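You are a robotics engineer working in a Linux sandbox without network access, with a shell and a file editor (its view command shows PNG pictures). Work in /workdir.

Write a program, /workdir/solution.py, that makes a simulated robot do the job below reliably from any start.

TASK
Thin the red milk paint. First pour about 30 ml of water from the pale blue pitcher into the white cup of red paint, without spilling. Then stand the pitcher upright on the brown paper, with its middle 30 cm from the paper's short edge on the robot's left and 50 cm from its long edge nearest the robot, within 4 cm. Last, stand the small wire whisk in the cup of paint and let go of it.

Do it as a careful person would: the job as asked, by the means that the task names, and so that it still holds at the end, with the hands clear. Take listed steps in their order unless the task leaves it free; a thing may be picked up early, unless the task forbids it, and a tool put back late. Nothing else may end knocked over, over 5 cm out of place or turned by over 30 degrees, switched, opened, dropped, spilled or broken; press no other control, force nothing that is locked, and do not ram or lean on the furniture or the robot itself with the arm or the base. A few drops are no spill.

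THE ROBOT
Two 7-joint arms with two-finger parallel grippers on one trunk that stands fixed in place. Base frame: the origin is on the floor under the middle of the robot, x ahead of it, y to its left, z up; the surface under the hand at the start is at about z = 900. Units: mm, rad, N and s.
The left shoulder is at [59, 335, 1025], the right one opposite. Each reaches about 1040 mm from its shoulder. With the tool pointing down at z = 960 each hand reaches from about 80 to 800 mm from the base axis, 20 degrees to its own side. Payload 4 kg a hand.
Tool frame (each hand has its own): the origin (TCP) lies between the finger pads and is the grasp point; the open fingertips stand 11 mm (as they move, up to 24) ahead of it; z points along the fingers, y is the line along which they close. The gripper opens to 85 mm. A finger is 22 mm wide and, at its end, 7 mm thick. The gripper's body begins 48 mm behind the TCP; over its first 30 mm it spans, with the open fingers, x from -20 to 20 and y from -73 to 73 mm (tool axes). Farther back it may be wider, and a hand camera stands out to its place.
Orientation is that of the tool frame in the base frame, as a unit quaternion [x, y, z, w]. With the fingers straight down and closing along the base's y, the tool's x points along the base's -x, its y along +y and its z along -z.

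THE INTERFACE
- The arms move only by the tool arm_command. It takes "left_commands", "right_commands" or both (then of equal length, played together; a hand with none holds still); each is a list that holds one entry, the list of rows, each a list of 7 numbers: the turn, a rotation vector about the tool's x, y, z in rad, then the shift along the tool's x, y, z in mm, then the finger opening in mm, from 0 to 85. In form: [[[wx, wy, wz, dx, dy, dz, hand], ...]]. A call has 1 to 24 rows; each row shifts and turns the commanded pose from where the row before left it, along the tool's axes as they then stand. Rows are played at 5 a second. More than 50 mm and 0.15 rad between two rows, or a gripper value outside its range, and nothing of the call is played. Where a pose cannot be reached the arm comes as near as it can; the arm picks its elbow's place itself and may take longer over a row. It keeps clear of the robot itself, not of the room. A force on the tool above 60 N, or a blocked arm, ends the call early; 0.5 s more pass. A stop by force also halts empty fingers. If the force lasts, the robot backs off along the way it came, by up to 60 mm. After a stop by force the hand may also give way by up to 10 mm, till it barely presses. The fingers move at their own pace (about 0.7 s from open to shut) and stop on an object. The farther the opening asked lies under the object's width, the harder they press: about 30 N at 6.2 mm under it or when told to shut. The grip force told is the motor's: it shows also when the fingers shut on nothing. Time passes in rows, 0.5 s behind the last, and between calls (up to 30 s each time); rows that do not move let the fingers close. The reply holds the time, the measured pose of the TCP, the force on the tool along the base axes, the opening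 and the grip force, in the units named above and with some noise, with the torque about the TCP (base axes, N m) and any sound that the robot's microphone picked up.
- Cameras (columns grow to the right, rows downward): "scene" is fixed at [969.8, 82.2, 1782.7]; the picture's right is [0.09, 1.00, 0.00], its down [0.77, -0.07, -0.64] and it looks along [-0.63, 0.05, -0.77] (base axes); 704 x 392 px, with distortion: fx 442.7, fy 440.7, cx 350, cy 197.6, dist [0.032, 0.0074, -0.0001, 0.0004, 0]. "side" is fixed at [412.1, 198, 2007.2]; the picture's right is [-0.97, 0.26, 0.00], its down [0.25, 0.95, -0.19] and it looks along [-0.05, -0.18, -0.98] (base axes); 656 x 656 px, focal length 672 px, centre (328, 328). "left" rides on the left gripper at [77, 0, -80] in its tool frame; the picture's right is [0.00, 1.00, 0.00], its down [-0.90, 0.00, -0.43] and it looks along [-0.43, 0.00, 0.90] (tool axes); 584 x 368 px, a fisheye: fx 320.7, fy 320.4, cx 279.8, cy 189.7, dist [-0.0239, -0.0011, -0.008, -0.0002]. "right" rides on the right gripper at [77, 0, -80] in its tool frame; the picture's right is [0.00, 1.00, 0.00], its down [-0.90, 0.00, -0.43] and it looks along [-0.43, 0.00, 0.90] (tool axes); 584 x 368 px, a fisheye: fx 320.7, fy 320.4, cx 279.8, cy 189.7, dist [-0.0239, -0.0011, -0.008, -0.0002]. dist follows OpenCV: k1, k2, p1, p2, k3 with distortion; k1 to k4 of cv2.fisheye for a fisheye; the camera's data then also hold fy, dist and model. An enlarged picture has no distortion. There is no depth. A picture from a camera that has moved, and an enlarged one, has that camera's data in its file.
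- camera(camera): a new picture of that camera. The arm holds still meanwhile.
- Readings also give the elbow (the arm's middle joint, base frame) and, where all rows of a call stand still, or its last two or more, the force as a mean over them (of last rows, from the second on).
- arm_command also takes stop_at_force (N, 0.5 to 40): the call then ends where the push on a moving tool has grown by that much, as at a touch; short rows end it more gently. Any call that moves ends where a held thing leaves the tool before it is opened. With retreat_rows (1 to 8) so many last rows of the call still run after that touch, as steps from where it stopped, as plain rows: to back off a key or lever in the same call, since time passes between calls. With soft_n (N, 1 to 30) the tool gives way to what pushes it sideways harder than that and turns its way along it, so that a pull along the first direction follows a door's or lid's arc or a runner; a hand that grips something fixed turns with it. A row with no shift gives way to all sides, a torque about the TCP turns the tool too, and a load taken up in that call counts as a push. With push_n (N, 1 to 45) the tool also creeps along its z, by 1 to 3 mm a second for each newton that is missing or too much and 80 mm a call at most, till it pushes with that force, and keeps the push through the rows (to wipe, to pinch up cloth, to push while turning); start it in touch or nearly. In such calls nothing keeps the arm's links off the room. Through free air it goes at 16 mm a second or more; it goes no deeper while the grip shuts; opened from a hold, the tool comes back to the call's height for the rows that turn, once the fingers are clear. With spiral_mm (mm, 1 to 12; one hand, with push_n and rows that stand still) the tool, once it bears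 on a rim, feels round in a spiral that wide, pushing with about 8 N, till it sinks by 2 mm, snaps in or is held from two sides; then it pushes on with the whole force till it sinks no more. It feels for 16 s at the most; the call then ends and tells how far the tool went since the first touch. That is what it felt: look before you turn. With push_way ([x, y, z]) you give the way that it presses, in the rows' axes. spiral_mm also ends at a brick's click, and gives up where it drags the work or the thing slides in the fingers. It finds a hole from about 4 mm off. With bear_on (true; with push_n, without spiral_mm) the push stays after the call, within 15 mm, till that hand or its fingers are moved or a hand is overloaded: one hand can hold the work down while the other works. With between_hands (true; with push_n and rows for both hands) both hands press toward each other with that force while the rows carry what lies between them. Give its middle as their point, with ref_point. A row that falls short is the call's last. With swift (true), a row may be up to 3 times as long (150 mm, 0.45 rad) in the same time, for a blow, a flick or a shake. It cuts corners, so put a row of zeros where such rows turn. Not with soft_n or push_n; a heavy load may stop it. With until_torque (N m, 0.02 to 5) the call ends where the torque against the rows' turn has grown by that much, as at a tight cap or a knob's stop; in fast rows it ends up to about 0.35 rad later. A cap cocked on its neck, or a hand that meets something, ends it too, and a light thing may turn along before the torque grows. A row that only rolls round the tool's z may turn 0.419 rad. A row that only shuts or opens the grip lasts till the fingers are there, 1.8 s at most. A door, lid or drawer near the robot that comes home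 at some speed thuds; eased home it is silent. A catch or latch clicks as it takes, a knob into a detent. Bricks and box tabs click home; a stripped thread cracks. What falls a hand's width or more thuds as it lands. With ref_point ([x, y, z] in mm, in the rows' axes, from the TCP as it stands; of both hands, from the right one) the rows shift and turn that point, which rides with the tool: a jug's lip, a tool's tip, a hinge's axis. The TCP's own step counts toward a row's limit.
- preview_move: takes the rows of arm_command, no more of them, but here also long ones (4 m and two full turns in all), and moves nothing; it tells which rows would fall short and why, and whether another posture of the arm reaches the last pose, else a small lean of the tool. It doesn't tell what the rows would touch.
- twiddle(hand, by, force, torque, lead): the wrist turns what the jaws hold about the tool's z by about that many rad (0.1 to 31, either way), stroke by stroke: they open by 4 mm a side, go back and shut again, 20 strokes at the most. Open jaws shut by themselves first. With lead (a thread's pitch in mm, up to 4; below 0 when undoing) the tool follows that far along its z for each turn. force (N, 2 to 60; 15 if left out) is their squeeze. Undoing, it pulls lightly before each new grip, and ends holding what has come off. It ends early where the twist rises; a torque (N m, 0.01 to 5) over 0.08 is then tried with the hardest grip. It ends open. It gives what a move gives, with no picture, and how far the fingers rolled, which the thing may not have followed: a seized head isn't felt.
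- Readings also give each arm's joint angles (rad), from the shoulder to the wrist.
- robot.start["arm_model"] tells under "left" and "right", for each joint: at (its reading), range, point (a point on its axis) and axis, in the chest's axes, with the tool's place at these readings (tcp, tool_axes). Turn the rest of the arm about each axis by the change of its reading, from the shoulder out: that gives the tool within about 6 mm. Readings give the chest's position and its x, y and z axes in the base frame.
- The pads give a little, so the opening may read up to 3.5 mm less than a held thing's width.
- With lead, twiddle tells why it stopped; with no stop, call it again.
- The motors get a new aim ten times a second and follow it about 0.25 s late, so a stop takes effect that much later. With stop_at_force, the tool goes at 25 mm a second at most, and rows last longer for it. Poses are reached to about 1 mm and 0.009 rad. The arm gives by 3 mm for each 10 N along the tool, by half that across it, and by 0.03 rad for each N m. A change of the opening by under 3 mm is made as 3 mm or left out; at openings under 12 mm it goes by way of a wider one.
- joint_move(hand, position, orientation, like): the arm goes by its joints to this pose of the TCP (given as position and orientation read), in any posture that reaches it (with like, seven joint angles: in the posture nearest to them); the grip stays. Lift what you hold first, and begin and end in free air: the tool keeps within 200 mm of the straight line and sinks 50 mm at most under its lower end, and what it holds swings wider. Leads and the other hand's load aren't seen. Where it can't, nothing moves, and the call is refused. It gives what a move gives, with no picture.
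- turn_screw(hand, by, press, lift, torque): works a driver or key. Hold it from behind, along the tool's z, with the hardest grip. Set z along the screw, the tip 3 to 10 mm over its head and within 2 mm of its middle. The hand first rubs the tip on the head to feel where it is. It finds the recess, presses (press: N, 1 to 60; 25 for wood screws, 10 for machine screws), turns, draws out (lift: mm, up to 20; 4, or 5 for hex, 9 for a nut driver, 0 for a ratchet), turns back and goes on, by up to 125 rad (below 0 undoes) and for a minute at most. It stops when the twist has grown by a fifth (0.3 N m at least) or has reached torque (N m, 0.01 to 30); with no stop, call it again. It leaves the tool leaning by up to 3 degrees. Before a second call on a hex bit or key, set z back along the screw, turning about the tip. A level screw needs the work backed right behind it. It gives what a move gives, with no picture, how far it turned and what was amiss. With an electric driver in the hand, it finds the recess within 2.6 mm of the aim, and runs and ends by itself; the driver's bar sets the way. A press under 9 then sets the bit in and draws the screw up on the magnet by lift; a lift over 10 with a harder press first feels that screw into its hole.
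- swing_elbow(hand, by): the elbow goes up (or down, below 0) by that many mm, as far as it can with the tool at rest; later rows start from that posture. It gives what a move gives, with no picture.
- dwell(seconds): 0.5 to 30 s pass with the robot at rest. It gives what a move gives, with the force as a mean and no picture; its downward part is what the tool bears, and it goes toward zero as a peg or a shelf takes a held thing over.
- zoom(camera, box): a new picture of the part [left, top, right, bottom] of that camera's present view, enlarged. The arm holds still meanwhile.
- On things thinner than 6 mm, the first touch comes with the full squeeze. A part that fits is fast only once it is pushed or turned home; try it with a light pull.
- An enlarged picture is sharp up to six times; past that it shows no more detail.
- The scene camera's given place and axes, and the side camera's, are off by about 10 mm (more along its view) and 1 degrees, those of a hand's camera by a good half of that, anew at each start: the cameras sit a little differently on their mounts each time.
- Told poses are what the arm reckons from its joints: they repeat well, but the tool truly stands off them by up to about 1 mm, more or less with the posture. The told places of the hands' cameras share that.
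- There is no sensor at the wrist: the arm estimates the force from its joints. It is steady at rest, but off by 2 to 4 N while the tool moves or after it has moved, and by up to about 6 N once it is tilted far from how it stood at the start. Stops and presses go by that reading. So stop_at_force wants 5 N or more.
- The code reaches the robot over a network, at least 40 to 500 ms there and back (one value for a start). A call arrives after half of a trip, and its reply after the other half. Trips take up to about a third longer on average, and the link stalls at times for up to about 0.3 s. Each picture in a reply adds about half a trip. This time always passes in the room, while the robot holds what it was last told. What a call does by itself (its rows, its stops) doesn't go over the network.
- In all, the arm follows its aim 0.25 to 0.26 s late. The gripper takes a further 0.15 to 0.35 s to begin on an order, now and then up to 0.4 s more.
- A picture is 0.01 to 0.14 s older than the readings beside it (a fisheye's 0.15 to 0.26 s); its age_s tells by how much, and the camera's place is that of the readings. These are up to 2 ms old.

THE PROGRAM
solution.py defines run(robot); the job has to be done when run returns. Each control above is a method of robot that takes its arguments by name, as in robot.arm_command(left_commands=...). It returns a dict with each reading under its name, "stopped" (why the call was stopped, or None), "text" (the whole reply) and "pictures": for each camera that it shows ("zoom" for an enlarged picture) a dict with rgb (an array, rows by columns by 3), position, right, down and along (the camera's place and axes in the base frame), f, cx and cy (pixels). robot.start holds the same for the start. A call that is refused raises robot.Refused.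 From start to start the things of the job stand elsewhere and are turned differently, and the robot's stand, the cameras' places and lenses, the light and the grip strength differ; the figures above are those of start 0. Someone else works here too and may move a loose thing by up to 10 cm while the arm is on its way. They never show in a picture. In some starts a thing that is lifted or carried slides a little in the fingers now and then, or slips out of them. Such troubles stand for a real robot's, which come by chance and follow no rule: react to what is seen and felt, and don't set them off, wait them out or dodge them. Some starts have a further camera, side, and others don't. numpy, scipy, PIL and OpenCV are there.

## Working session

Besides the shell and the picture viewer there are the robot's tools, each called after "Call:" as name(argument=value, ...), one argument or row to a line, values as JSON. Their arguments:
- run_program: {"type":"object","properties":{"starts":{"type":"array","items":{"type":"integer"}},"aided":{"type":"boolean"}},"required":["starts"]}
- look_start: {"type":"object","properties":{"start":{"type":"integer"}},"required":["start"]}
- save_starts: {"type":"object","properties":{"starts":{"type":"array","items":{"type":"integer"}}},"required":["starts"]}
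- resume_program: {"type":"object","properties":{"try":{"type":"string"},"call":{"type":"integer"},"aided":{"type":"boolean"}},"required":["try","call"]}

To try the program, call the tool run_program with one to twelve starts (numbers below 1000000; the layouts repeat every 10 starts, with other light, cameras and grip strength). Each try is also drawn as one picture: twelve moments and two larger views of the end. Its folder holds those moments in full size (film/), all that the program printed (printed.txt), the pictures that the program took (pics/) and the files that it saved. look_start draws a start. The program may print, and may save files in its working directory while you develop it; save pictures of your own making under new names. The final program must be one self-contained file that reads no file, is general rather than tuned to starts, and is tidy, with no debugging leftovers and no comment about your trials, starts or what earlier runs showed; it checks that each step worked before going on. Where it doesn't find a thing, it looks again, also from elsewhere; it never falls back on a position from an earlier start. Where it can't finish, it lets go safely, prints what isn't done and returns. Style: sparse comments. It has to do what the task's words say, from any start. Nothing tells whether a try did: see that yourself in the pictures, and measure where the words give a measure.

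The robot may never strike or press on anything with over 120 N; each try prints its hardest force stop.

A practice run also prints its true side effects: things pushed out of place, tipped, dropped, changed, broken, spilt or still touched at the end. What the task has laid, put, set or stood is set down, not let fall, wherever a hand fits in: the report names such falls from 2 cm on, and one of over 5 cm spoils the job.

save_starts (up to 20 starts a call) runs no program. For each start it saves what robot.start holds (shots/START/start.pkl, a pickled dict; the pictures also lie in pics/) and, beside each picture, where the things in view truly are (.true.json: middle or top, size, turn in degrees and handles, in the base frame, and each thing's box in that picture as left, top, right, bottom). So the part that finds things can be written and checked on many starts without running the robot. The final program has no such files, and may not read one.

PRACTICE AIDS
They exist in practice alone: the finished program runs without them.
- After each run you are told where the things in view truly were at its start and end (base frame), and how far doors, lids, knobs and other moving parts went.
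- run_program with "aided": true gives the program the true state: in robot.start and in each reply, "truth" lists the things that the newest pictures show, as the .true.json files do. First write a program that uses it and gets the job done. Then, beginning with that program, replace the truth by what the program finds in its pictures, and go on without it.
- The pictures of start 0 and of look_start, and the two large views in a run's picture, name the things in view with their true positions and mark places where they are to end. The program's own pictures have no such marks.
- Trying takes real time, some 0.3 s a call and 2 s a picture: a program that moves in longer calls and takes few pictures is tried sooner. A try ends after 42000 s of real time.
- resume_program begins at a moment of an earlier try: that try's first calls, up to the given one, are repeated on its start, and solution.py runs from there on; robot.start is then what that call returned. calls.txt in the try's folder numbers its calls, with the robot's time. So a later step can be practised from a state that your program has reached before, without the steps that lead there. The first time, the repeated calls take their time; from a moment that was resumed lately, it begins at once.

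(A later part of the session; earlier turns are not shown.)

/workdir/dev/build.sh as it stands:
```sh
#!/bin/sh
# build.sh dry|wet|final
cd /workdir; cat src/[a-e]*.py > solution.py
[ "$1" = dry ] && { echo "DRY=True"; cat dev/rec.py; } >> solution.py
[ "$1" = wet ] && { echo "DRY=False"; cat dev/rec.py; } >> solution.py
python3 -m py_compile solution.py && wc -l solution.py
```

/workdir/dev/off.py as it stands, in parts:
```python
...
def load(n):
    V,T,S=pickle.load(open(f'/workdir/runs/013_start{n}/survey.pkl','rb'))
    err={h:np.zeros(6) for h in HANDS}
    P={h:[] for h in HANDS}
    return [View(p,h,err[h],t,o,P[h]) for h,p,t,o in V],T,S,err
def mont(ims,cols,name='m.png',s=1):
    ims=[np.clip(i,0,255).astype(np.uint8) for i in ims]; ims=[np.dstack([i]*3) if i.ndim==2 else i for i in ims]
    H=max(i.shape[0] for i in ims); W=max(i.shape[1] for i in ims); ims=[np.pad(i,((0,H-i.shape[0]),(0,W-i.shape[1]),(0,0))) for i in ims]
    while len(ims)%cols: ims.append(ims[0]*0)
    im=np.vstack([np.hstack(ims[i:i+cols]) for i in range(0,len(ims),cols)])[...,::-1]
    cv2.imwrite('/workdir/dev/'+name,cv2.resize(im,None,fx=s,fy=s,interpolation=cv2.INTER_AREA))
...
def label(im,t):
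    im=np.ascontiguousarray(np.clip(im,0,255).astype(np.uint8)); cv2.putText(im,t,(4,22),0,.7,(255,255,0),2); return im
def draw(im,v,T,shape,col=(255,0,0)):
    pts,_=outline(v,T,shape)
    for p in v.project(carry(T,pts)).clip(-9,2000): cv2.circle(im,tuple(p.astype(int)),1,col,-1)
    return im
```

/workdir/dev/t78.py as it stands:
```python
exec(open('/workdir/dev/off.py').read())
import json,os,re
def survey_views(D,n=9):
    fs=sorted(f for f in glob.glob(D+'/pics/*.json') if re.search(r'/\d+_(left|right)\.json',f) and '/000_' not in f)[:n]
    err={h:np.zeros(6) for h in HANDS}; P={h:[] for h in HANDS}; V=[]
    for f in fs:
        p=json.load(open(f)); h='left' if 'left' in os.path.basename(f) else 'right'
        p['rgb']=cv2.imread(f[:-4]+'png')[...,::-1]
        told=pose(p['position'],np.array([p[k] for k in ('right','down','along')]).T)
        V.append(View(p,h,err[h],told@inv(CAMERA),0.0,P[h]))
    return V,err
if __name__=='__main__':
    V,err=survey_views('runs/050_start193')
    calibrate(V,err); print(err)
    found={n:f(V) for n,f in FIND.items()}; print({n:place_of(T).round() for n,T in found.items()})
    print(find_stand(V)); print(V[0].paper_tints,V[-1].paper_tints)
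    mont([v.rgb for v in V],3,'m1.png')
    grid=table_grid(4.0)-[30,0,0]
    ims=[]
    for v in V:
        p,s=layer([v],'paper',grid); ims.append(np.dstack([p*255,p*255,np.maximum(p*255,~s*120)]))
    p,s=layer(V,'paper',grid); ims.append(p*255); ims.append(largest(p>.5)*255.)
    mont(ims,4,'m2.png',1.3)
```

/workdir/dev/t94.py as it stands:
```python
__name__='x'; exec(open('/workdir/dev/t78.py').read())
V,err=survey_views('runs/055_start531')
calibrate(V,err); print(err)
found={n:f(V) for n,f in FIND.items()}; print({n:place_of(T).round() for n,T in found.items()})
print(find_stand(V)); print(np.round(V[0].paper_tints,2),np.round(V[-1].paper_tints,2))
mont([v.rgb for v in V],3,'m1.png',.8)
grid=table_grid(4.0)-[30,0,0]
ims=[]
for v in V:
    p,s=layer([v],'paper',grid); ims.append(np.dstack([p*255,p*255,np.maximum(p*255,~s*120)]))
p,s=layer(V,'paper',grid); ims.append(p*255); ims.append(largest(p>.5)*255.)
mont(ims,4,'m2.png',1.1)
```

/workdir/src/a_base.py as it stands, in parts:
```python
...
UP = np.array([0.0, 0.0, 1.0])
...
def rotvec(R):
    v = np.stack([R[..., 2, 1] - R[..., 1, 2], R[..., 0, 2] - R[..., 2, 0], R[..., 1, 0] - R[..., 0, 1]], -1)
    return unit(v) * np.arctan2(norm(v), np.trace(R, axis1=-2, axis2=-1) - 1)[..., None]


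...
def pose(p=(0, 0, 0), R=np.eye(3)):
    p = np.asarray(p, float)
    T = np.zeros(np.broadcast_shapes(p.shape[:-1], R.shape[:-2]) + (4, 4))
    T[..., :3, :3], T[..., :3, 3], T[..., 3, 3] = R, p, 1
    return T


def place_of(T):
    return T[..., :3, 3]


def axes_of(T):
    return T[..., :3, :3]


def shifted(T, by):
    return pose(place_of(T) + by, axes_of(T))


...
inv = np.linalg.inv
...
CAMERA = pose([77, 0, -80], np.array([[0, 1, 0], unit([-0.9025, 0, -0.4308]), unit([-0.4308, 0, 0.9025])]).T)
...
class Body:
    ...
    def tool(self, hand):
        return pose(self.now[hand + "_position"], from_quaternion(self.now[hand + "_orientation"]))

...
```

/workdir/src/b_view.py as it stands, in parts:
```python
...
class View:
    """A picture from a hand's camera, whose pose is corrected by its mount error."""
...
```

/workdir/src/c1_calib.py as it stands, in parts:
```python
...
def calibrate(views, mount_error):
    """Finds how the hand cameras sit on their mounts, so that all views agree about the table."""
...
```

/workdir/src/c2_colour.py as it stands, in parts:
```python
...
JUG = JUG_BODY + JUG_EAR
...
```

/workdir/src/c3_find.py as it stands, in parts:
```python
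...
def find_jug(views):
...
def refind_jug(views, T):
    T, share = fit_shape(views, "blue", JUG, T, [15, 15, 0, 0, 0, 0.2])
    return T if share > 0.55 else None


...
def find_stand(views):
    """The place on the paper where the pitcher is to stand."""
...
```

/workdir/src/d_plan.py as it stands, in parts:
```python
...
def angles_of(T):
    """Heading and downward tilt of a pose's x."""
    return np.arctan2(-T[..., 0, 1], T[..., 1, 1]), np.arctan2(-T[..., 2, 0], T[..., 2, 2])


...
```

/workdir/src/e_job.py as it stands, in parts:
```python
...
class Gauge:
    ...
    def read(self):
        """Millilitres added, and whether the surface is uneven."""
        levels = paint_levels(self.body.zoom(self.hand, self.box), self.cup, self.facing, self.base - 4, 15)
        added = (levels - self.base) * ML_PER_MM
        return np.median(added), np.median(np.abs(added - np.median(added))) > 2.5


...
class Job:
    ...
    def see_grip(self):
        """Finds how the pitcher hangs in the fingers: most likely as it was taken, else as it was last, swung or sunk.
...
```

View /workdir/dev/m1.png

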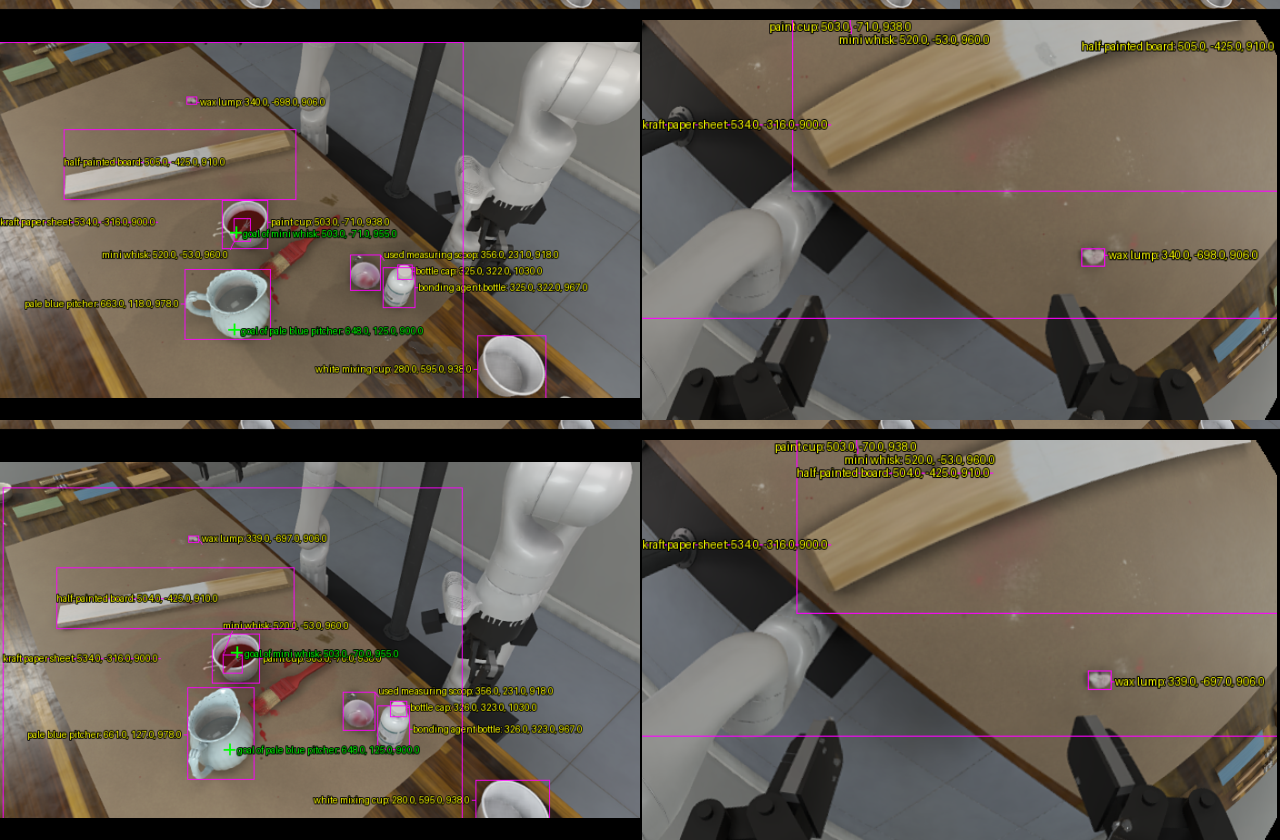

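```bash
cd /workdir && sh dev/build.sh final && cp solution.py old/solution_final_f.py && md5sum solution.py && python3 dev/t94.py | tail -9 | head -2; python3 -m pyflakes solution.py 2>&1 | head
```

```text
1719 solution.py
455fb49592e9339d150991dcc6436669  solution.py
[660.92022698 118.5600553  900.        ]
[[0.11 0.17 4.9 ]
python3.13: No module named pyflakes
```

Call:
run_program(
  starts=[540,541,542,543,544,545,546,547,548,549],
)

```text
start 540: the program ran to its end; ended at 243 s after 141 calls; force stops 0; side effects: none; picture: runs/056_start540/film.png
truly, at the start (base frame, mm): pale blue pitcher middle [627.0, 249.0, 978.0], turned 99.0 degrees; paint cup middle [358.0, -216.0, 938.0], turned -148.0 degrees; papered table top top [540.0, -350.0, 900.0], turned -90.0 degrees; mini whisk middle [316.0, -49.0, 912.0], turned -6.0 degrees; white mixing cup middle [280.0, 545.0, 938.0], turned -90.0 degrees; kitchen scale tare button middle [238.0, 679.0, 919.0], slid to -0.0 (shut 0.0, open 2.0); bottle cap middle [326.0, 273.0, 1030.0], turned -28.0 degrees; powder spoon middle [475.0, 650.0, 909.0], turned -87.0 degrees; two-inch paint brush middle [405.0, 7.0, 907.0], turned 4.0 degrees; kitchen scale middle [320.0, 740.0, 909.0], turned -86.0 degrees; yellow mixing cup middle [580.0, 550.0, 938.0], turned -90.0 degrees; bonding agent bottle middle [326.0, 273.0, 967.0], turned -28.0 degrees; kraft paper sheet middle [534.0, -366.0, 900.0], its own corners [[172.0, 361.0, 900.0], [165.0, -1089.0, 900.0], [887.0, -1094.0, 900.0], [888.0, 385.0, 900.0]], 100% lying open; powder tub middle [590.0, 760.0, 943.0], turned -55.0 degrees; mixer switch middle [424.0, 872.0, 933.0], slid to 0.0 (shut 0.0, open 12.0); used measuring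 scoop middle [356.0, 181.0, 918.0], turned -90.0 degrees
truly, at the end (base frame, mm): pale blue pitcher middle [663.0, 70.0, 978.0], turned 147.0 degrees; paint cup middle [358.0, -216.0, 938.0], turned -148.0 degrees; papered table top top [540.0, -350.0, 900.0], turned -90.0 degrees; mini whisk middle [383.0, -217.0, 960.0], turned -166.0 degrees; bottle cap middle [326.0, 272.0, 1030.0], turned -28.0 degrees; bonding agent bottle middle [326.0, 272.0, 967.0], turned -28.0 degrees; white mixing cup middle [280.0, 545.0, 938.0], turned -90.0 degrees; half-painted board middle [504.0, -475.0, 910.0], turned -21.0 degrees; used measuring scoop middle [356.0, 181.0, 918.0], turned -90.0 degrees; kraft paper sheet middle [534.0, -366.0, 900.0], its own corners [[172.0, 360.0, 900.0], [165.0, -1089.0, 900.0], [887.0, -1094.0, 900.0], [888.0, 385.0, 900.0]], 100% lying open; kitchen scale tare button middle [238.0, 679.0, 919.0], slid to -0.0 (shut 0.0, open 2.0); powder spoon middle [475.0, 650.0, 909.0], turned -87.0 degrees; yellow mixing cup middle [580.0, 550.0, 938.0], turned -90.0 degrees
truly, parts that move: kitchen scale tare button slides from 0 (shut) to 2 (open) mm: -0 at the start, -0 to -0 on the way, -0 at the end; mixer switch slides from 0 (shut) to 12 (open) mm: 0 at the start, 0 to 0 on the way, 0 at the end
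Done, with about 28 ml poured.

start 541: the program ran to its end; ended at 317 s after 154 calls; force stops 0; side effects: none; picture: runs/056_start541/film.png
truly, at the start (base frame, mm): pale blue pitcher middle [510.0, 370.0, 978.0], turned 89.0 degrees; paint cup middle [502.0, -71.0, 938.0], turned -75.0 degrees; papered table top top [540.0, -300.0, 900.0], turned -90.0 degrees; mini whisk middle [316.0, 1.0, 912.0], turned -6.0 degrees; bottle cap middle [326.0, 323.0, 1030.0], turned -28.0 degrees; bonding agent bottle middle [326.0, 323.0, 967.0], turned -28.0 degrees; used measuring scoop middle [356.0, 231.0, 918.0], turned -90.0 degrees; two-inch paint brush middle [405.0, 57.0, 907.0], turned 4.0 degrees; kraft paper sheet middle [534.0, -316.0, 900.0], its own corners [[172.0, 411.0, 900.0], [165.0, -1039.0, 900.0], [887.0, -1044.0, 900.0], [888.0, 435.0, 900.0]], 100% lying open; half-painted board middle [504.0, -425.0, 910.0], turned -21.0 degrees
truly, at the end (base frame, mm): pale blue pitcher middle [660.0, 122.0, 978.0], turned 175.0 degrees; paint cup middle [502.0, -71.0, 938.0], turned -75.0 degrees; papered table top top [540.0, -300.0, 900.0], turned -90.0 degrees; mini whisk middle [524.0, -59.0, 960.0], turned -150.0 degrees; bottle cap middle [325.0, 323.0, 1030.0], turned -28.0 degrees; bonding agent bottle middle [325.0, 323.0, 967.0], turned -28.0 degrees; white mixing cup middle [280.0, 595.0, 938.0], turned -90.0 degrees; used measuring scoop middle [356.0, 231.0, 918.0], turned -90.0 degrees; half-painted board middle [504.0, -425.0, 910.0], turned -21.0 degrees; kraft paper sheet middle [534.0, -316.0, 900.0], its own corners [[172.0, 411.0, 900.0], [165.0, -1039.0, 900.0], [887.0, -1044.0, 900.0], [888.0, 435.0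, 900.0]], 100% lying open; wax lump middle [339.0, -697.0, 906.0], turned -90.0 degrees
Trying again: the pitcher slid in the fingers.
Done, with about 31 ml poured.

start 542: the program ran to its end; ended at 280 s after 141 calls; force stops 0; side effects: none; picture: runs/056_start542/film.png
truly, at the start (base frame, mm): pale blue pitcher middle [535.0, 141.0, 978.0], turned -105.0 degrees; paint cup middle [521.0, -184.0, 938.0], turned 108.0 degrees; papered table top top [540.0, -400.0, 900.0], turned -90.0 degrees; mini whisk middle [316.0, -99.0, 912.0], turned -6.0 degrees; bottle cap middle [326.0, 223.0, 1030.0], turned -28.0 degrees; bonding agent bottle middle [326.0, 223.0, 967.0], turned -28.0 degrees; used measuring scoop middle [356.0, 131.0, 918.0], turned -90.0 degrees; two-inch paint brush middle [405.0, -43.0, 907.0], turned 4.0 degrees; kraft paper sheet middle [534.0, -416.0, 900.0], its own corners [[172.0, 311.0, 900.0], [165.0, -1139.0, 900.0], [887.0, -1144.0, 900.0], [888.0, 335.0, 900.0]], 100% lying open
truly, at the end (base frame, mm): pale blue pitcher middle [659.0, 24.0, 978.0], turned -165.0 degrees; paint cup middle [522.0, -185.0, 938.0], turned 108.0 degrees; papered table top top [540.0, -400.0, 900.0], turned -90.0 degrees; mini whisk middle [546.0, -184.0, 960.0], turned -179.0 degrees; bottle cap middle [325.0, 222.0, 1030.0], turned -28.0 degrees; white mixing cup middle [280.0, 495.0, 938.0], turned -90.0 degrees; bonding agent bottle middle [325.0, 222.0, 967.0], turned -28.0 degrees; kitchen scale tare button middle [238.0, 629.0, 919.0], slid to -0.0 (shut 0.0, open 2.0); half-painted board middle [504.0, -524.0, 910.0], turned -21.0 degrees; powder spoon middle [475.0, 600.0, 909.0], turned -87.0 degrees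; kraft paper sheet middle [534.0, -416.0, 900.0], its own corners [[171.0, 310.0, 900.0], [166.0, -1140.0, 900.0], [888.0, -1144.0, 900.0], [887.0, 336.0, 900.0]], 100% lying open; yellow mixing cup middle [580.0, 500.0, 938.0], turned -90.0 degrees; kitchen scale middle [320.0, 690.0, 909.0], turned -86.0 degrees; used measuring scoop middle [356.0, 131.0, 918.0], turned -90.0 degrees
truly, parts that move: kitchen scale tare button slides from 0 (shut) to 2 (open) mm: -0 at the start, -0 to -0 on the way, -0 at the end
Done, with about 28 ml poured.

start 543: the program ran to its end; ended at 402 s after 196 calls; force stops 0; side effects: none; picture: runs/056_start543/film.png
truly, at the start (base frame, mm): pale blue pitcher middle [673.0, 237.0, 978.0], turned -136.0 degrees; paint cup middle [195.0, -198.0, 938.0], turned 92.0 degrees; papered table top top [540.0, -400.0, 900.0], turned -90.0 degrees; mini whisk middle [316.0, -99.0, 912.0], turned -6.0 degrees; white mixing cup middle [280.0, 495.0, 938.0], turned -90.0 degrees; kitchen scale tare button middle [238.0, 629.0, 919.0], slid to -0.0 (shut 0.0, open 2.0); powder spoon middle [475.0, 600.0, 909.0], turned -87.0 degrees; kitchen scale middle [320.0, 690.0, 909.0], turned -86.0 degrees; two-inch paint brush middle [405.0, -43.0, 907.0], turned 4.0 degrees; kraft paper sheet middle [534.0, -416.0, 900.0], its own corners [[172.0, 311.0, 900.0], [165.0, -1139.0, 900.0], [887.0, -1144.0, 900.0], [888.0, 335.0, 900.0]], 100% lying open; bottle cap middle [326.0, 223.0, 1030.0], turned -28.0 degrees; yellow mixing cup middle [580.0, 500.0, 938.0], turned -90.0 degrees; half-painted board middle [504.0, -525.0, 910.0], turned -21.0 degrees; mixer switch middle [424.0, 822.0, 933.0], slid to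 0.0 (shut 0.0, open 12.0); bonding agent bottle middle [326.0, 223.0, 967.0], turned -28.0 degrees; powder tub middle [590.0, 710.0, 943.0], turned -55.0 degrees
truly, at the end (base frame, mm): pale blue pitcher middle [645.0, 18.0, 978.0], turned 35.0 degrees; paint cup middle [194.0, -198.0, 938.0], turned 92.0 degrees; papered table top top [540.0, -400.0, 900.0], turned -90.0 degrees; mini whisk middle [170.0, -193.0, 960.0], turned 0.0 degrees; bottle cap middle [325.0, 222.0, 1030.0], turned -28.0 degrees; white mixing cup middle [280.0, 495.0, 938.0], turned -90.0 degrees; bonding agent bottle middle [325.0, 222.0, 967.0], turned -28.0 degrees; kitchen scale tare button middle [238.0, 629.0, 919.0], slid to -0.0 (shut 0.0, open 2.0); half-painted board middle [504.0, -525.0, 910.0], turned -21.0 degrees; powder spoon middle [475.0, 600.0, 909.0], turned -87.0 degrees; kraft paper sheet middle [534.0, -416.0, 900.0], its own corners [[172.0, 310.0, 900.0], [165.0, -1139.0, 900.0], [887.0, -1144.0, 900.0], [888.0, 335.0, 900.0]], 100% lying open; yellow mixing cup middle [580.0, 500.0, 938.0], turned -90.0 degrees; kitchen scale middle [320.0, 690.0, 909.0], turned -86.0 degrees; used measuring scoop middle [356.0, 131.0, 918.0], turned -90.0 degrees
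truly, parts that move: kitchen scale tare button slides from 0 (shut) to 2 (open) mm: -0 at the start, -0 to -0 on the way, -0 at the end; mixer switch slides from 0 (shut) to 12 (open) mm: 0 at the start, 0 to 0 on the way, 0 at the end
Trying again: the pitcher slid in the fingers.
Done, with about 29 ml poured.

start 544: the program ran to its end; ended at 291 s after 143 calls; force stops 0; side effects: none; picture: runs/056_start544/film.png
truly, at the start (base frame, mm): pale blue pitcher middle [568.0, 288.0, 978.0], turned 160.0 degrees; paint cup middle [498.0, -144.0, 938.0], turned 154.0 degrees; papered table top top [540.0, -300.0, 900.0], turned -90.0 degrees; mini whisk middle [316.0, 1.0, 912.0], turned -6.0 degrees; bottle cap middle [326.0, 323.0, 1030.0], turned -28.0 degrees; used measuring scoop middle [356.0, 231.0, 918.0], turned -90.0 degrees; bonding agent bottle middle [326.0, 323.0, 967.0], turned -28.0 degrees; two-inch paint brush middle [405.0, 57.0, 907.0], turned 4.0 degrees; kraft paper sheet middle [534.0, -316.0, 900.0], its own corners [[172.0, 411.0, 900.0], [165.0, -1039.0, 900.0], [887.0, -1044.0, 900.0], [888.0, 435.0, 900.0]], 100% lying open; half-painted board middle [504.0, -425.0, 910.0], turned -21.0 degrees
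truly, at the end (base frame, mm): pale blue pitcher middle [660.0, 120.0, 978.0], turned 160.0 degrees; paint cup middle [499.0, -145.0, 938.0], turned 154.0 degrees; papered table top top [540.0, -300.0, 900.0], turned -90.0 degrees; mini whisk middle [523.0, -144.0, 960.0], turned 179.0 degrees; bottle cap middle [326.0, 323.0, 1030.0], turned -28.0 degrees; bonding agent bottle middle [326.0, 323.0, 967.0], turned -28.0 degrees; white mixing cup middle [280.0, 595.0, 938.0], turned -90.0 degrees; used measuring scoop middle [356.0, 231.0, 918.0], turned -90.0 degrees; half-painted board middle [504.0, -425.0, 910.0], turned -21.0 degrees; kraft paper sheet middle [534.0, -316.0, 900.0], its own corners [[172.0, 411.0, 900.0], [165.0, -1039.0, 900.0], [887.0, -1044.0, 900.0], [888.0, 435.0, 900.0]], 100% lying open; wax lump middle [339.0, -697.0, 906.0], turned -90.0 degrees
Done, with about 29 ml poured.

start 545: the program ran to its end; ended at 332 s after 158 calls; force stops 0; side effects: none; picture: runs/056_start545/film.png
truly, at the start (base frame, mm): pale blue pitcher middle [552.0, 197.0, 978.0], turned 75.0 degrees; paint cup middle [357.0, -229.0, 938.0], turned -89.0 degrees; papered table top top [540.0, -350.0, 900.0], turned -90.0 degrees; mini whisk middle [316.0, -49.0, 912.0], turned -6.0 degrees; white mixing cup middle [280.0, 545.0, 938.0], turned -90.0 degrees; bottle cap middle [326.0, 273.0, 1030.0], turned -28.0 degrees; kitchen scale tare button middle [238.0, 679.0, 919.0], slid to -0.0 (shut 0.0, open 2.0); powder spoon middle [475.0, 650.0, 909.0], turned -87.0 degrees; two-inch paint brush middle [405.0, 7.0, 907.0], turned 4.0 degrees; kitchen scale middle [320.0, 740.0, 909.0], turned -86.0 degrees; yellow mixing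 cup middle [580.0, 550.0, 938.0], turned -90.0 degrees; bonding agent bottle middle [326.0, 273.0, 967.0], turned -28.0 degrees; kraft paper sheet middle [534.0, -366.0, 900.0], its own corners [[172.0, 361.0, 900.0], [165.0, -1089.0, 900.0], [887.0, -1094.0, 900.0], [888.0, 385.0, 900.0]], 100% lying open; powder tub middle [590.0, 760.0, 943.0], turned -55.0 degrees; mixer switch middle [424.0, 872.0, 933.0], slid to 0.0 (shut 0.0, open 12.0); cordless paint mixer middle [423.0, 872.0, 915.0], turned -90.0 degrees
truly, at the end (base frame, mm): pale blue pitcher middle [660.0, 76.0, 978.0], turned -175.0 degrees; paint cup middle [357.0, -229.0, 938.0], turned -89.0 degrees; papered table top top [540.0, -350.0, 900.0], turned -90.0 degrees; mini whisk middle [382.0, -224.0, 960.0], turned -165.0 degrees; bottle cap middle [326.0, 273.0, 1030.0], turned -28.0 degrees; bonding agent bottle middle [326.0, 273.0, 967.0], turned -28.0 degrees; white mixing cup middle [280.0, 545.0, 938.0], turned -90.0 degrees; half-painted board middle [504.0, -475.0, 910.0], turned -21.0 degrees; used measuring scoop middle [356.0, 181.0, 918.0], turned -90.0 degrees; kraft paper sheet middle [534.0, -366.0, 900.0], its own corners [[172.0, 361.0, 900.0], [165.0, -1089.0, 900.0], [887.0, -1094.0, 900.0], [888.0, 385.0, 900.0]], 100% lying open; kitchen scale tare button middle [238.0, 679.0, 919.0], slid to -0.0 (shut 0.0, open 2.0); powder spoon middle [475.0, 650.0, 909.0], turned -87.0 degrees; yellow mixing cup middle [580.0, 550.0, 938.0], turned -90.0 degrees
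truly, parts that move: kitchen scale tare button slides from 0 (shut) to 2 (open) mm: -0 at the start, -0 to -0 on the way, -0 at the end; mixer switch slides from 0 (shut) to 12 (open) mm: 0 at the start, 0 to 0 on the way, 0 at the end
Trying again: the pitcher slid in the fingers.
Done, with about 27 ml poured.

start 546: the program ran to its end; ended at 278 s after 171 calls; force stops 0; side effects: spilled 11 ml, which were soaked up; brush was pushed out of place; picture: runs/056_start546/film.png
truly, at the start (base frame, mm): pale blue pitcher middle [621.0, 328.0, 978.0], turned 39.0 degrees; paint cup middle [225.0, -186.0, 938.0], turned -66.0 degrees; papered table top top [540.0, -350.0, 900.0], turned -90.0 degrees; mini whisk middle [316.0, -49.0, 912.0], turned -6.0 degrees; white mixing cup middle [280.0, 545.0, 938.0], turned -90.0 degrees; kitchen scale tare button middle [238.0, 679.0, 919.0], slid to -0.0 (shut 0.0, open 2.0); two-inch paint brush middle [405.0, 7.0, 907.0], turned 4.0 degrees; kitchen scale middle [320.0, 740.0, 909.0], turned -86.0 degrees; powder spoon middle [475.0, 650.0, 909.0], turned -87.0 degrees; bottle cap middle [326.0, 273.0, 1030.0], turned -28.0 degrees; yellow mixing cup middle [580.0, 550.0, 938.0], turned -90.0 degrees; bonding agent bottle middle [326.0, 273.0, 967.0], turned -28.0 degrees; mixer switch middle [424.0, 872.0, 933.0], slid to 0.0 (shut 0.0, open 12.0); used measuring scoop middle [356.0, 181.0, 918.0], turned -90.0 degrees; kraft paper sheet middle [534.0, -366.0, 900.0], its own corners [[172.0, 361.0, 900.0], [165.0, -1089.0, 900.0], [887.0, -1094.0, 900.0], [888.0, 385.0, 900.0]], 100% lying open; powder tub middle [590.0, 760.0, 943.0], turned -55.0 degrees
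truly, at the end (base frame, mm): pale blue pitcher middle [646.0, 69.0, 978.0], turned 37.0 degrees; paint cup middle [227.0, -187.0, 938.0], turned -68.0 degrees; papered table top top [540.0, -350.0, 900.0], turned -90.0 degrees; mini whisk middle [203.0, -190.0, 959.0], turned 13.0 degrees; bottle cap middle [326.0, 273.0, 1030.0], turned -28.0 degrees; bonding agent bottle middle [326.0, 273.0, 967.0], turned -28.0 degrees; white mixing cup middle [280.0, 545.0, 938.0], turned -90.0 degrees; half-painted board middle [504.0, -474.0, 910.0], turned -21.0 degrees; used measuring scoop middle [356.0, 181.0, 918.0], turned -90.0 degrees; kraft paper sheet middle [534.0, -366.0, 900.0], its own corners [[172.0, 360.0, 900.0], [165.0, -1089.0, 900.0], [887.0, -1094.0, 900.0], [888.0, 385.0, 900.0]], 100% lying open; kitchen scale tare button middle [238.0, 679.0, 919.0], slid to -0.0 (shut 0.0, open 2.0); powder spoon middle [475.0, 650.0, 909.0], turned -87.0 degrees; yellow mixing cup middle [580.0, 550.0, 938.0], turned -90.0 degrees
truly, parts that move: kitchen scale tare button slides from 0 (shut) to 2 (open) mm: -0 at the start, -0 to -0 on the way, -0 at the end; mixer switch slides from 0 (shut) to 12 (open) mm: 0 at the start, 0 to 0 on the way, 0 at the end
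Trying again: the left arm stopped: stopped in row 8 (left hand): the held thing left the tool; the commanded pose is now the measured one.
Trying again: the pitcher is not in the hand.
Done, with about 29 ml poured.

start 547: the program ran to its end; ended at 427 s after 224 calls; force stops 0; side effects: none; picture: runs/056_start547/film.png
truly, at the start (base frame, mm): pale blue pitcher middle [745.0, 215.0, 978.0], turned -170.0 degrees; paint cup middle [247.0, -120.0, 938.0], turned 138.0 degrees; papered table top top [590.0, -300.0, 900.0], turned -90.0 degrees; mini whisk middle [366.0, 1.0, 912.0], turned -6.0 degrees; white mixing cup middle [330.0, 595.0, 938.0], turned -90.0 degrees; kitchen scale tare button middle [288.0, 729.0, 919.0], slid to -0.0 (shut 0.0, open 2.0); bottle cap middle [376.0, 323.0, 1030.0], turned -28.0 degrees; two-inch paint brush middle [455.0, 57.0, 907.0], turned 4.0 degrees; kitchen scale middle [370.0, 790.0, 909.0], turned -86.0 degrees; bonding agent bottle middle [376.0, 323.0, 967.0], turned -28.0 degrees; powder spoon middle [525.0, 700.0, 909.0], turned -87.0 degrees; yellow mixing cup middle [630.0, 600.0, 938.0], turned -90.0 degrees; kraft paper sheet middle [584.0, -316.0, 900.0], its own corners [[222.0, 411.0, 900.0], [215.0, -1039.0, 900.0], [937.0, -1044.0, 900.0], [938.0, 435.0, 900.0]], 100% lying open; used measuring scoop middle [406.0, 231.0, 918.0], turned -90.0 degrees
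truly, at the end (base frame, mm): pale blue pitcher middle [703.0, 115.0, 978.0], turned 57.0 degrees; paint cup middle [247.0, -118.0, 938.0], turned 136.0 degrees; papered table top top [590.0, -300.0, 900.0], turned -90.0 degrees; mini whisk middle [223.0, -116.0, 960.0], turned 0.0 degrees; bottle cap middle [375.0, 323.0, 1030.0], turned -28.0 degrees; bonding agent bottle middle [375.0, 323.0, 967.0], turned -28.0 degrees; white mixing cup middle [330.0, 595.0, 938.0], turned -90.0 degrees; used measuring scoop middle [406.0, 231.0, 918.0], turned -90.0 degrees; half-painted board middle [554.0, -424.0, 910.0], turned -21.0 degrees; wax lump middle [389.0, -697.0, 906.0], turned -90.0 degrees
truly, parts that move: kitchen scale tare button slides from 0 (shut) to 2 (open) mm: -0 at the start, -0 to -0 on the way, -0 at the end
Trying again: found no way on with the pitcher.
Trying again: found no way on with the pitcher.
Trying again: the pitcher was out of reach.
Trying again: the pitcher slid in the fingers.
Done, with about 24 ml poured.

start 548: the program ran to its end; ended at 335 s after 169 calls; force stops 0; side effects: none; picture: runs/056_start548/film.png
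truly, at the start (base frame, mm): pale blue pitcher middle [647.0, 269.0, 978.0], turned -70.0 degrees; paint cup middle [291.0, -153.0, 938.0], turned 99.0 degrees; papered table top top [540.0, -300.0, 900.0], turned -90.0 degrees; mini whisk middle [316.0, 1.0, 912.0], turned -6.0 degrees; white mixing cup middle [280.0, 595.0, 938.0], turned -90.0 degrees; bottle cap middle [326.0, 323.0, 1030.0], turned -28.0 degrees; kitchen scale tare button middle [238.0, 729.0, 919.0], slid to -0.0 (shut 0.0, open 2.0); two-inch paint brush middle [405.0, 57.0, 907.0], turned 4.0 degrees; powder spoon middle [475.0, 700.0, 909.0], turned -87.0 degrees; bonding agent bottle middle [326.0, 323.0, 967.0], turned -28.0 degrees; kitchen scale middle [320.0, 790.0, 909.0], turned -86.0 degrees; yellow mixing cup middle [580.0, 600.0, 938.0], turned -90.0 degrees; kraft paper sheet middle [534.0, -316.0, 900.0], its own corners [[172.0, 411.0, 900.0], [165.0, -1039.0, 900.0], [887.0, -1044.0, 900.0], [888.0, 435.0, 900.0]], 100% lying open; used measuring scoop middle [356.0, 231.0, 918.0], turned -90.0 degrees; mixer switch middle [424.0, 922.0, 933.0], slid to 0.0 (shut 0.0, open 12.0); half-painted board middle [504.0, -425.0, 910.0], turned -21.0 degrees
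truly, at the end (base frame, mm): pale blue pitcher middle [649.0, 116.0, 978.0], turned 38.0 degrees; paint cup middle [290.0, -152.0, 938.0], turned 99.0 degrees; papered table top top [540.0, -300.0, 900.0], turned -90.0 degrees; mini whisk middle [266.0, -148.0, 960.0], turned -16.0 degrees; bottle cap middle [326.0, 323.0, 1030.0], turned -28.0 degrees; bonding agent bottle middle [326.0, 323.0, 967.0], turned -28.0 degrees; white mixing cup middle [280.0, 595.0, 938.0], turned -90.0 degrees; used measuring scoop middle [356.0, 231.0, 918.0], turned -90.0 degrees; half-painted board middle [504.0, -425.0, 910.0], turned -21.0 degrees; kraft paper sheet middle [534.0, -316.0, 900.0], its own corners [[172.0, 411.0, 900.0], [165.0, -1039.0, 900.0], [887.0, -1044.0, 900.0], [888.0, 435.0, 900.0]], 100% lying open; wax lump middle [339.0, -697.0, 906.0], turned -90.0 degrees
truly, parts that move: kitchen scale tare button slides from 0 (shut) to 2 (open) mm: -0 at the start, -0 to -0 on the way, -0 at the end; mixer switch slides from 0 (shut) to 12 (open) mm: 0 at the start, 0 to 0 on the way, 0 at the end
Done, with about 29 ml poured.

start 549: the program ran to its end; ended at 277 s after 139 calls; force stops 0; side effects: none; picture: runs/056_start549/film.png
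truly, at the start (base frame, mm): pale blue pitcher middle [562.0, 248.0, 978.0], turned -61.0 degrees; paint cup middle [524.0, -175.0, 938.0], turned -102.0 degrees; papered table top top [540.0, -400.0, 900.0], turned -90.0 degrees; mini whisk middle [316.0, -99.0, 912.0], turned -6.0 degrees; white mixing cup middle [280.0, 495.0, 938.0], turned -90.0 degrees; kitchen scale tare button middle [238.0, 629.0, 919.0], slid to -0.0 (shut 0.0, open 2.0); kitchen scale middle [320.0, 690.0, 909.0], turned -86.0 degrees; powder spoon middle [475.0, 600.0, 909.0], turned -87.0 degrees; two-inch paint brush middle [405.0, -43.0, 907.0], turned 4.0 degrees; yellow mixing cup middle [580.0, 500.0, 938.0], turned -90.0 degrees; bottle cap middle [326.0, 223.0, 1030.0], turned -28.0 degrees; mixer switch middle [424.0, 822.0, 933.0], slid to 0.0 (shut 0.0, open 12.0); cordless paint mixer middle [423.0, 822.0, 915.0], turned -90.0 degrees; powder tub middle [590.0, 710.0, 943.0], turned -55.0 degrees; bonding agent bottle middle [326.0, 223.0, 967.0], turned -28.0 degrees; used measuring scoop middle [356.0, 131.0, 918.0], turned -90.0 degrees
truly, at the end (base frame, mm): pale blue pitcher middle [657.0, 31.0, 978.0], turned -122.0 degrees; paint cup middle [523.0, -175.0, 938.0], turned -105.0 degrees; papered table top top [540.0, -400.0, 900.0], turned -90.0 degrees; mini whisk middle [547.0, -175.0, 960.0], turned 177.0 degrees; bottle cap middle [326.0, 223.0, 1030.0], turned -28.0 degrees; white mixing cup middle [280.0, 495.0, 938.0], turned -90.0 degrees; bonding agent bottle middle [326.0, 223.0, 967.0], turned -28.0 degrees; half-painted board middle [504.0, -524.0, 910.0], turned -21.0 degrees; powder spoon middle [475.0, 600.0, 909.0], turned -87.0 degrees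; kraft paper sheet middle [534.0, -416.0, 900.0], its own corners [[172.0, 311.0, 900.0], [165.0, -1139.0, 900.0], [887.0, -1144.0, 900.0], [888.0, 335.0, 900.0]], 100% lying open; yellow mixing cup middle [580.0, 500.0, 938.0], turned -90.0 degrees; used measuring scoop middle [356.0, 131.0, 918.0], turned -90.0 degrees
truly, parts that move: kitchen scale tare button slides from 0 (shut) to 2 (open) mm: -0 at the start, -0 to -0 on the way, -0 at the end; mixer switch slides from 0 (shut) to 12 (open) mm: 0 at the start, 0 to 0 on the way, 0 at the end
Done, with about 24 ml poured.
```

```bash
cd /workdir && sed -n 40,125p runs/056_start546/calls.txt | awk '{printf "%s:%s:%s ", $1,$2,substr($4,1,4)}'; echo; ls runs/056_start546/pics | grep png | grep -v zoom | tr '\n' ' '; ls runs/056_start546/film
```

```text
40:71.8:arm_ 41:73.1:arm_ 42:82.9:join 43:85.0:arm_ 44:86.0:arm_ 45:86.0:came 46:87.2:arm_ 47:87.3:came 48:90.0:arm_ 49:91.3:arm_ 50:93.2:arm_ 51:95.1:arm_ 52:95.2:came 53:97.8:arm_ 54:102.9:arm_ 55:102.9:came 56:107.5:arm_ 57:107.5:came 58:111.7:arm_ 59:111.8:came 60:114.9:arm_ 61:114.9:came 62:115.0:zoom 63:118.0:arm_ 64:118.0:zoom 65:119.2:arm_ 66:122.3:dwel 67:122.3:zoom 68:122.4:zoom 69:122.5:zoom 70:124.3:arm_ 71:124.3:zoom 72:125.3:arm_ 73:125.3:zoom 74:126.2:arm_ 75:126.3:zoom 76:127.1:arm_ 77:127.1:zoom 78:128.0:arm_ 79:128.1:zoom 80:129.0:arm_ 81:129.1:zoom 82:130.6:arm_ 83:130.7:zoom 84:131.4:arm_ 85:131.5:zoom 86:132.3:arm_ 87:132.3:zoom 88:133.1:arm_ 89:133.1:zoom 90:133.9:arm_ 91:134.0:zoom 92:134.8:arm_ 93:134.8:zoom 94:136.0:arm_ 95:139.0:dwel 96:139.1:zoom 97:139.2:zoom 98:139.2:zoom 99:141.6:arm_ 100:141.7:came 101:147.4:arm_ 102:147.4:came 103:151.6:arm_ 104:151.6:came 105:154.5:arm_ 106:157.6:arm_ 107:160.1:arm_ 108:161.7:dwel 109:163.6:arm_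 110:165.8:arm_ 111:167.1:arm_ 112:171.7:dwel 113:173.6:arm_ 114:178.0:join 115:178.0:came 116:179.8:join 117:179.9:came 118:182.0:join 119:182.1:came 120:192.6:join 121:194.3:arm_ 122:195.5:arm_ 123:195.5:came 124:196.6:arm_ 125:196.7:came 
000_left.png 000_right.png 000_scene.png 000_side.png 004_left.png 006_left.png 009_left.png 011_left.png 017_right.png 019_right.png 022_right.png 024_right.png 027_right.png 034_right.png 036_right.png 056_left.png 058_left.png 065_left.png 069_left.png 071_left.png 074_left.png 076_right.png 119_left.png 122_left.png 124_left.png 138_left.png 140_left.png 142_left.png 147_left.png 149_left.png 155_left.png 158_left.png 160_left.png 163_left.png 169_left.png 175_left.png 177_left.png 179_left.png 184_left.png 186_left.png 198_left.png 00_0s.png
01_18s.png
02_38s.png
03_59s.png
04_83s.png
05_103s.png
06_124s.png
07_147s.png
08_178s.png
09_204s.png
10_243s.png
11_278s.png
```

View /workdir/runs/056_start546/film.png

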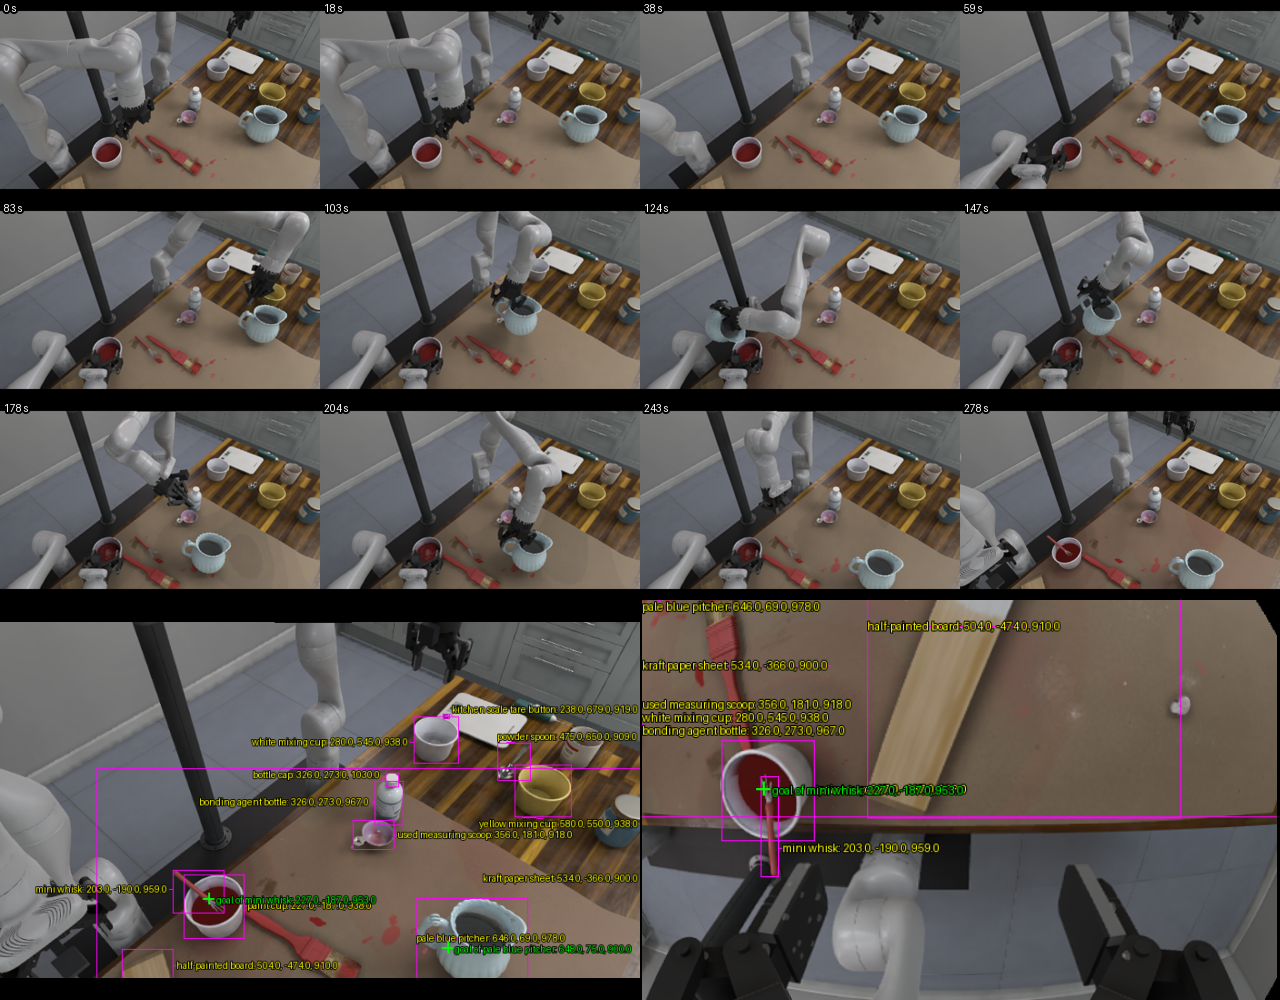

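```bash
cd /workdir && cat > dev/t97.py <<'EOF'
__name__='x'; exec(open('/workdir/dev/t78.py').read()); exec(open('/workdir/src/e_job.py').read())
import types
D=sys.argv[1]; pre=sys.argv[2].split(','); post=sys.argv[3].split(','); extra=sys.argv[4].split(',') if len(sys.argv)>4 else []
V,err=survey_views(D); calibrate(V,err); find_stand(V)
def lv(n,op):
    f=D+'/pics/'+n+'_left.json'; p=json.load(open(f)); h='left'; p['rgb']=cv2.imread(f[:-4]+'png')[...,::-1]
    told=pose(p['position'],np.array([p[k] for k in ('right','down','along')]).T)
    return View(p,h,err[h],told@inv(CAMERA),op,[v for v in V if v.camera==h][0].paper_tints)
T=find_jug([lv(n,85) for n in pre]); T=refind_jug([lv(pre[-1],85)],T); print(place_of(T).round(),np.degrees(angles_of(T)).round())
taken=grip=inv(T)@shifted(lv(post[0],60).tool,-22*UP); print(place_of(taken).round(1)); ims=[]
for n in post:
    v=lv(n,60); j=types.SimpleNamespace(taken=taken,grip=grip,worker='left',body=types.SimpleNamespace(look=lambda h:v,tool=lambda h:v.tool))
    Job.see_grip(j); s=inv(taken)@j.grip; J=v.tool@inv(j.grip)
    print(n,place_of(s).round(1),np.degrees(rotvec(axes_of(s))).round(1),'?' if j.grip is grip else '','jug',place_of(J).round(),np.degrees(angles_of(J)).round()); grip=j.grip
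    ims.append(label(draw(np.ascontiguousarray(v.rgb.astype(np.uint8)),v,J,JUG),n))
ims+=[label(lv(n,0).rgb,n) for n in extra]
if extra: print(place_of(find_jug([lv(n,0) for n in extra])).round())
mont(ims,3,'m1.png',.9)
EOF
python3 dev/t97.py runs/056_start546 056,058 065,069,071,074,119,122,124 140,142
```

```text
[637. 339. 900.] [39. -0.]
[-76.7  -1.1 114.9]
065 [-0.5 -0.6 -0.5] [-1.   0.8 -0.4]  jug [638. 337. 920.] [39.  1.]
069 [ 0.7 -0.3 -2.4] [-0.  -0.1  0. ]  jug [441. 151. 978.] [25. -1.]
071 [-2.6 -0.7 -7.7] [-2.6  2.1 -1.9]  jug [209. -50. 986.] [10. 30.]
074 [-2.6 -0.7 -7.7] [-2.6  2.1 -1.9] ? jug [  47. -192.  978.] [ 3. 39.]
119 [-2.6 -0.7 -7.7] [-2.6  2.1 -1.9] ? jug [  46. -193.  978.] [ 3. 39.]
122 [ -4.3   1.  -12.7] [-0.1  2.3 -4. ]  jug [237. -26. 991.] [11. 19.]
124 [ -6.6  -0.3 -10.1] [-0.9  3.9 -4.8]  jug [469.  65. 965.] [21.  0.]Traceback (most recent call last):
  File "/workdir/dev/t97.py", line 17, in <module>
    if extra: print(place_of(find_jug([lv(n,0) for n in extra])).round())
                    ~~~~~~~~^^^^^^^^^^^^^^^^^^^^^^^^^^^^^^^^^^^^
  File "/workdir/src/a_base.py", line 77, in place_of
    return T[..., :3, 3]
           ~^^^^^^^^^^^^
TypeError: 'NoneType' object is not subscriptable
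```

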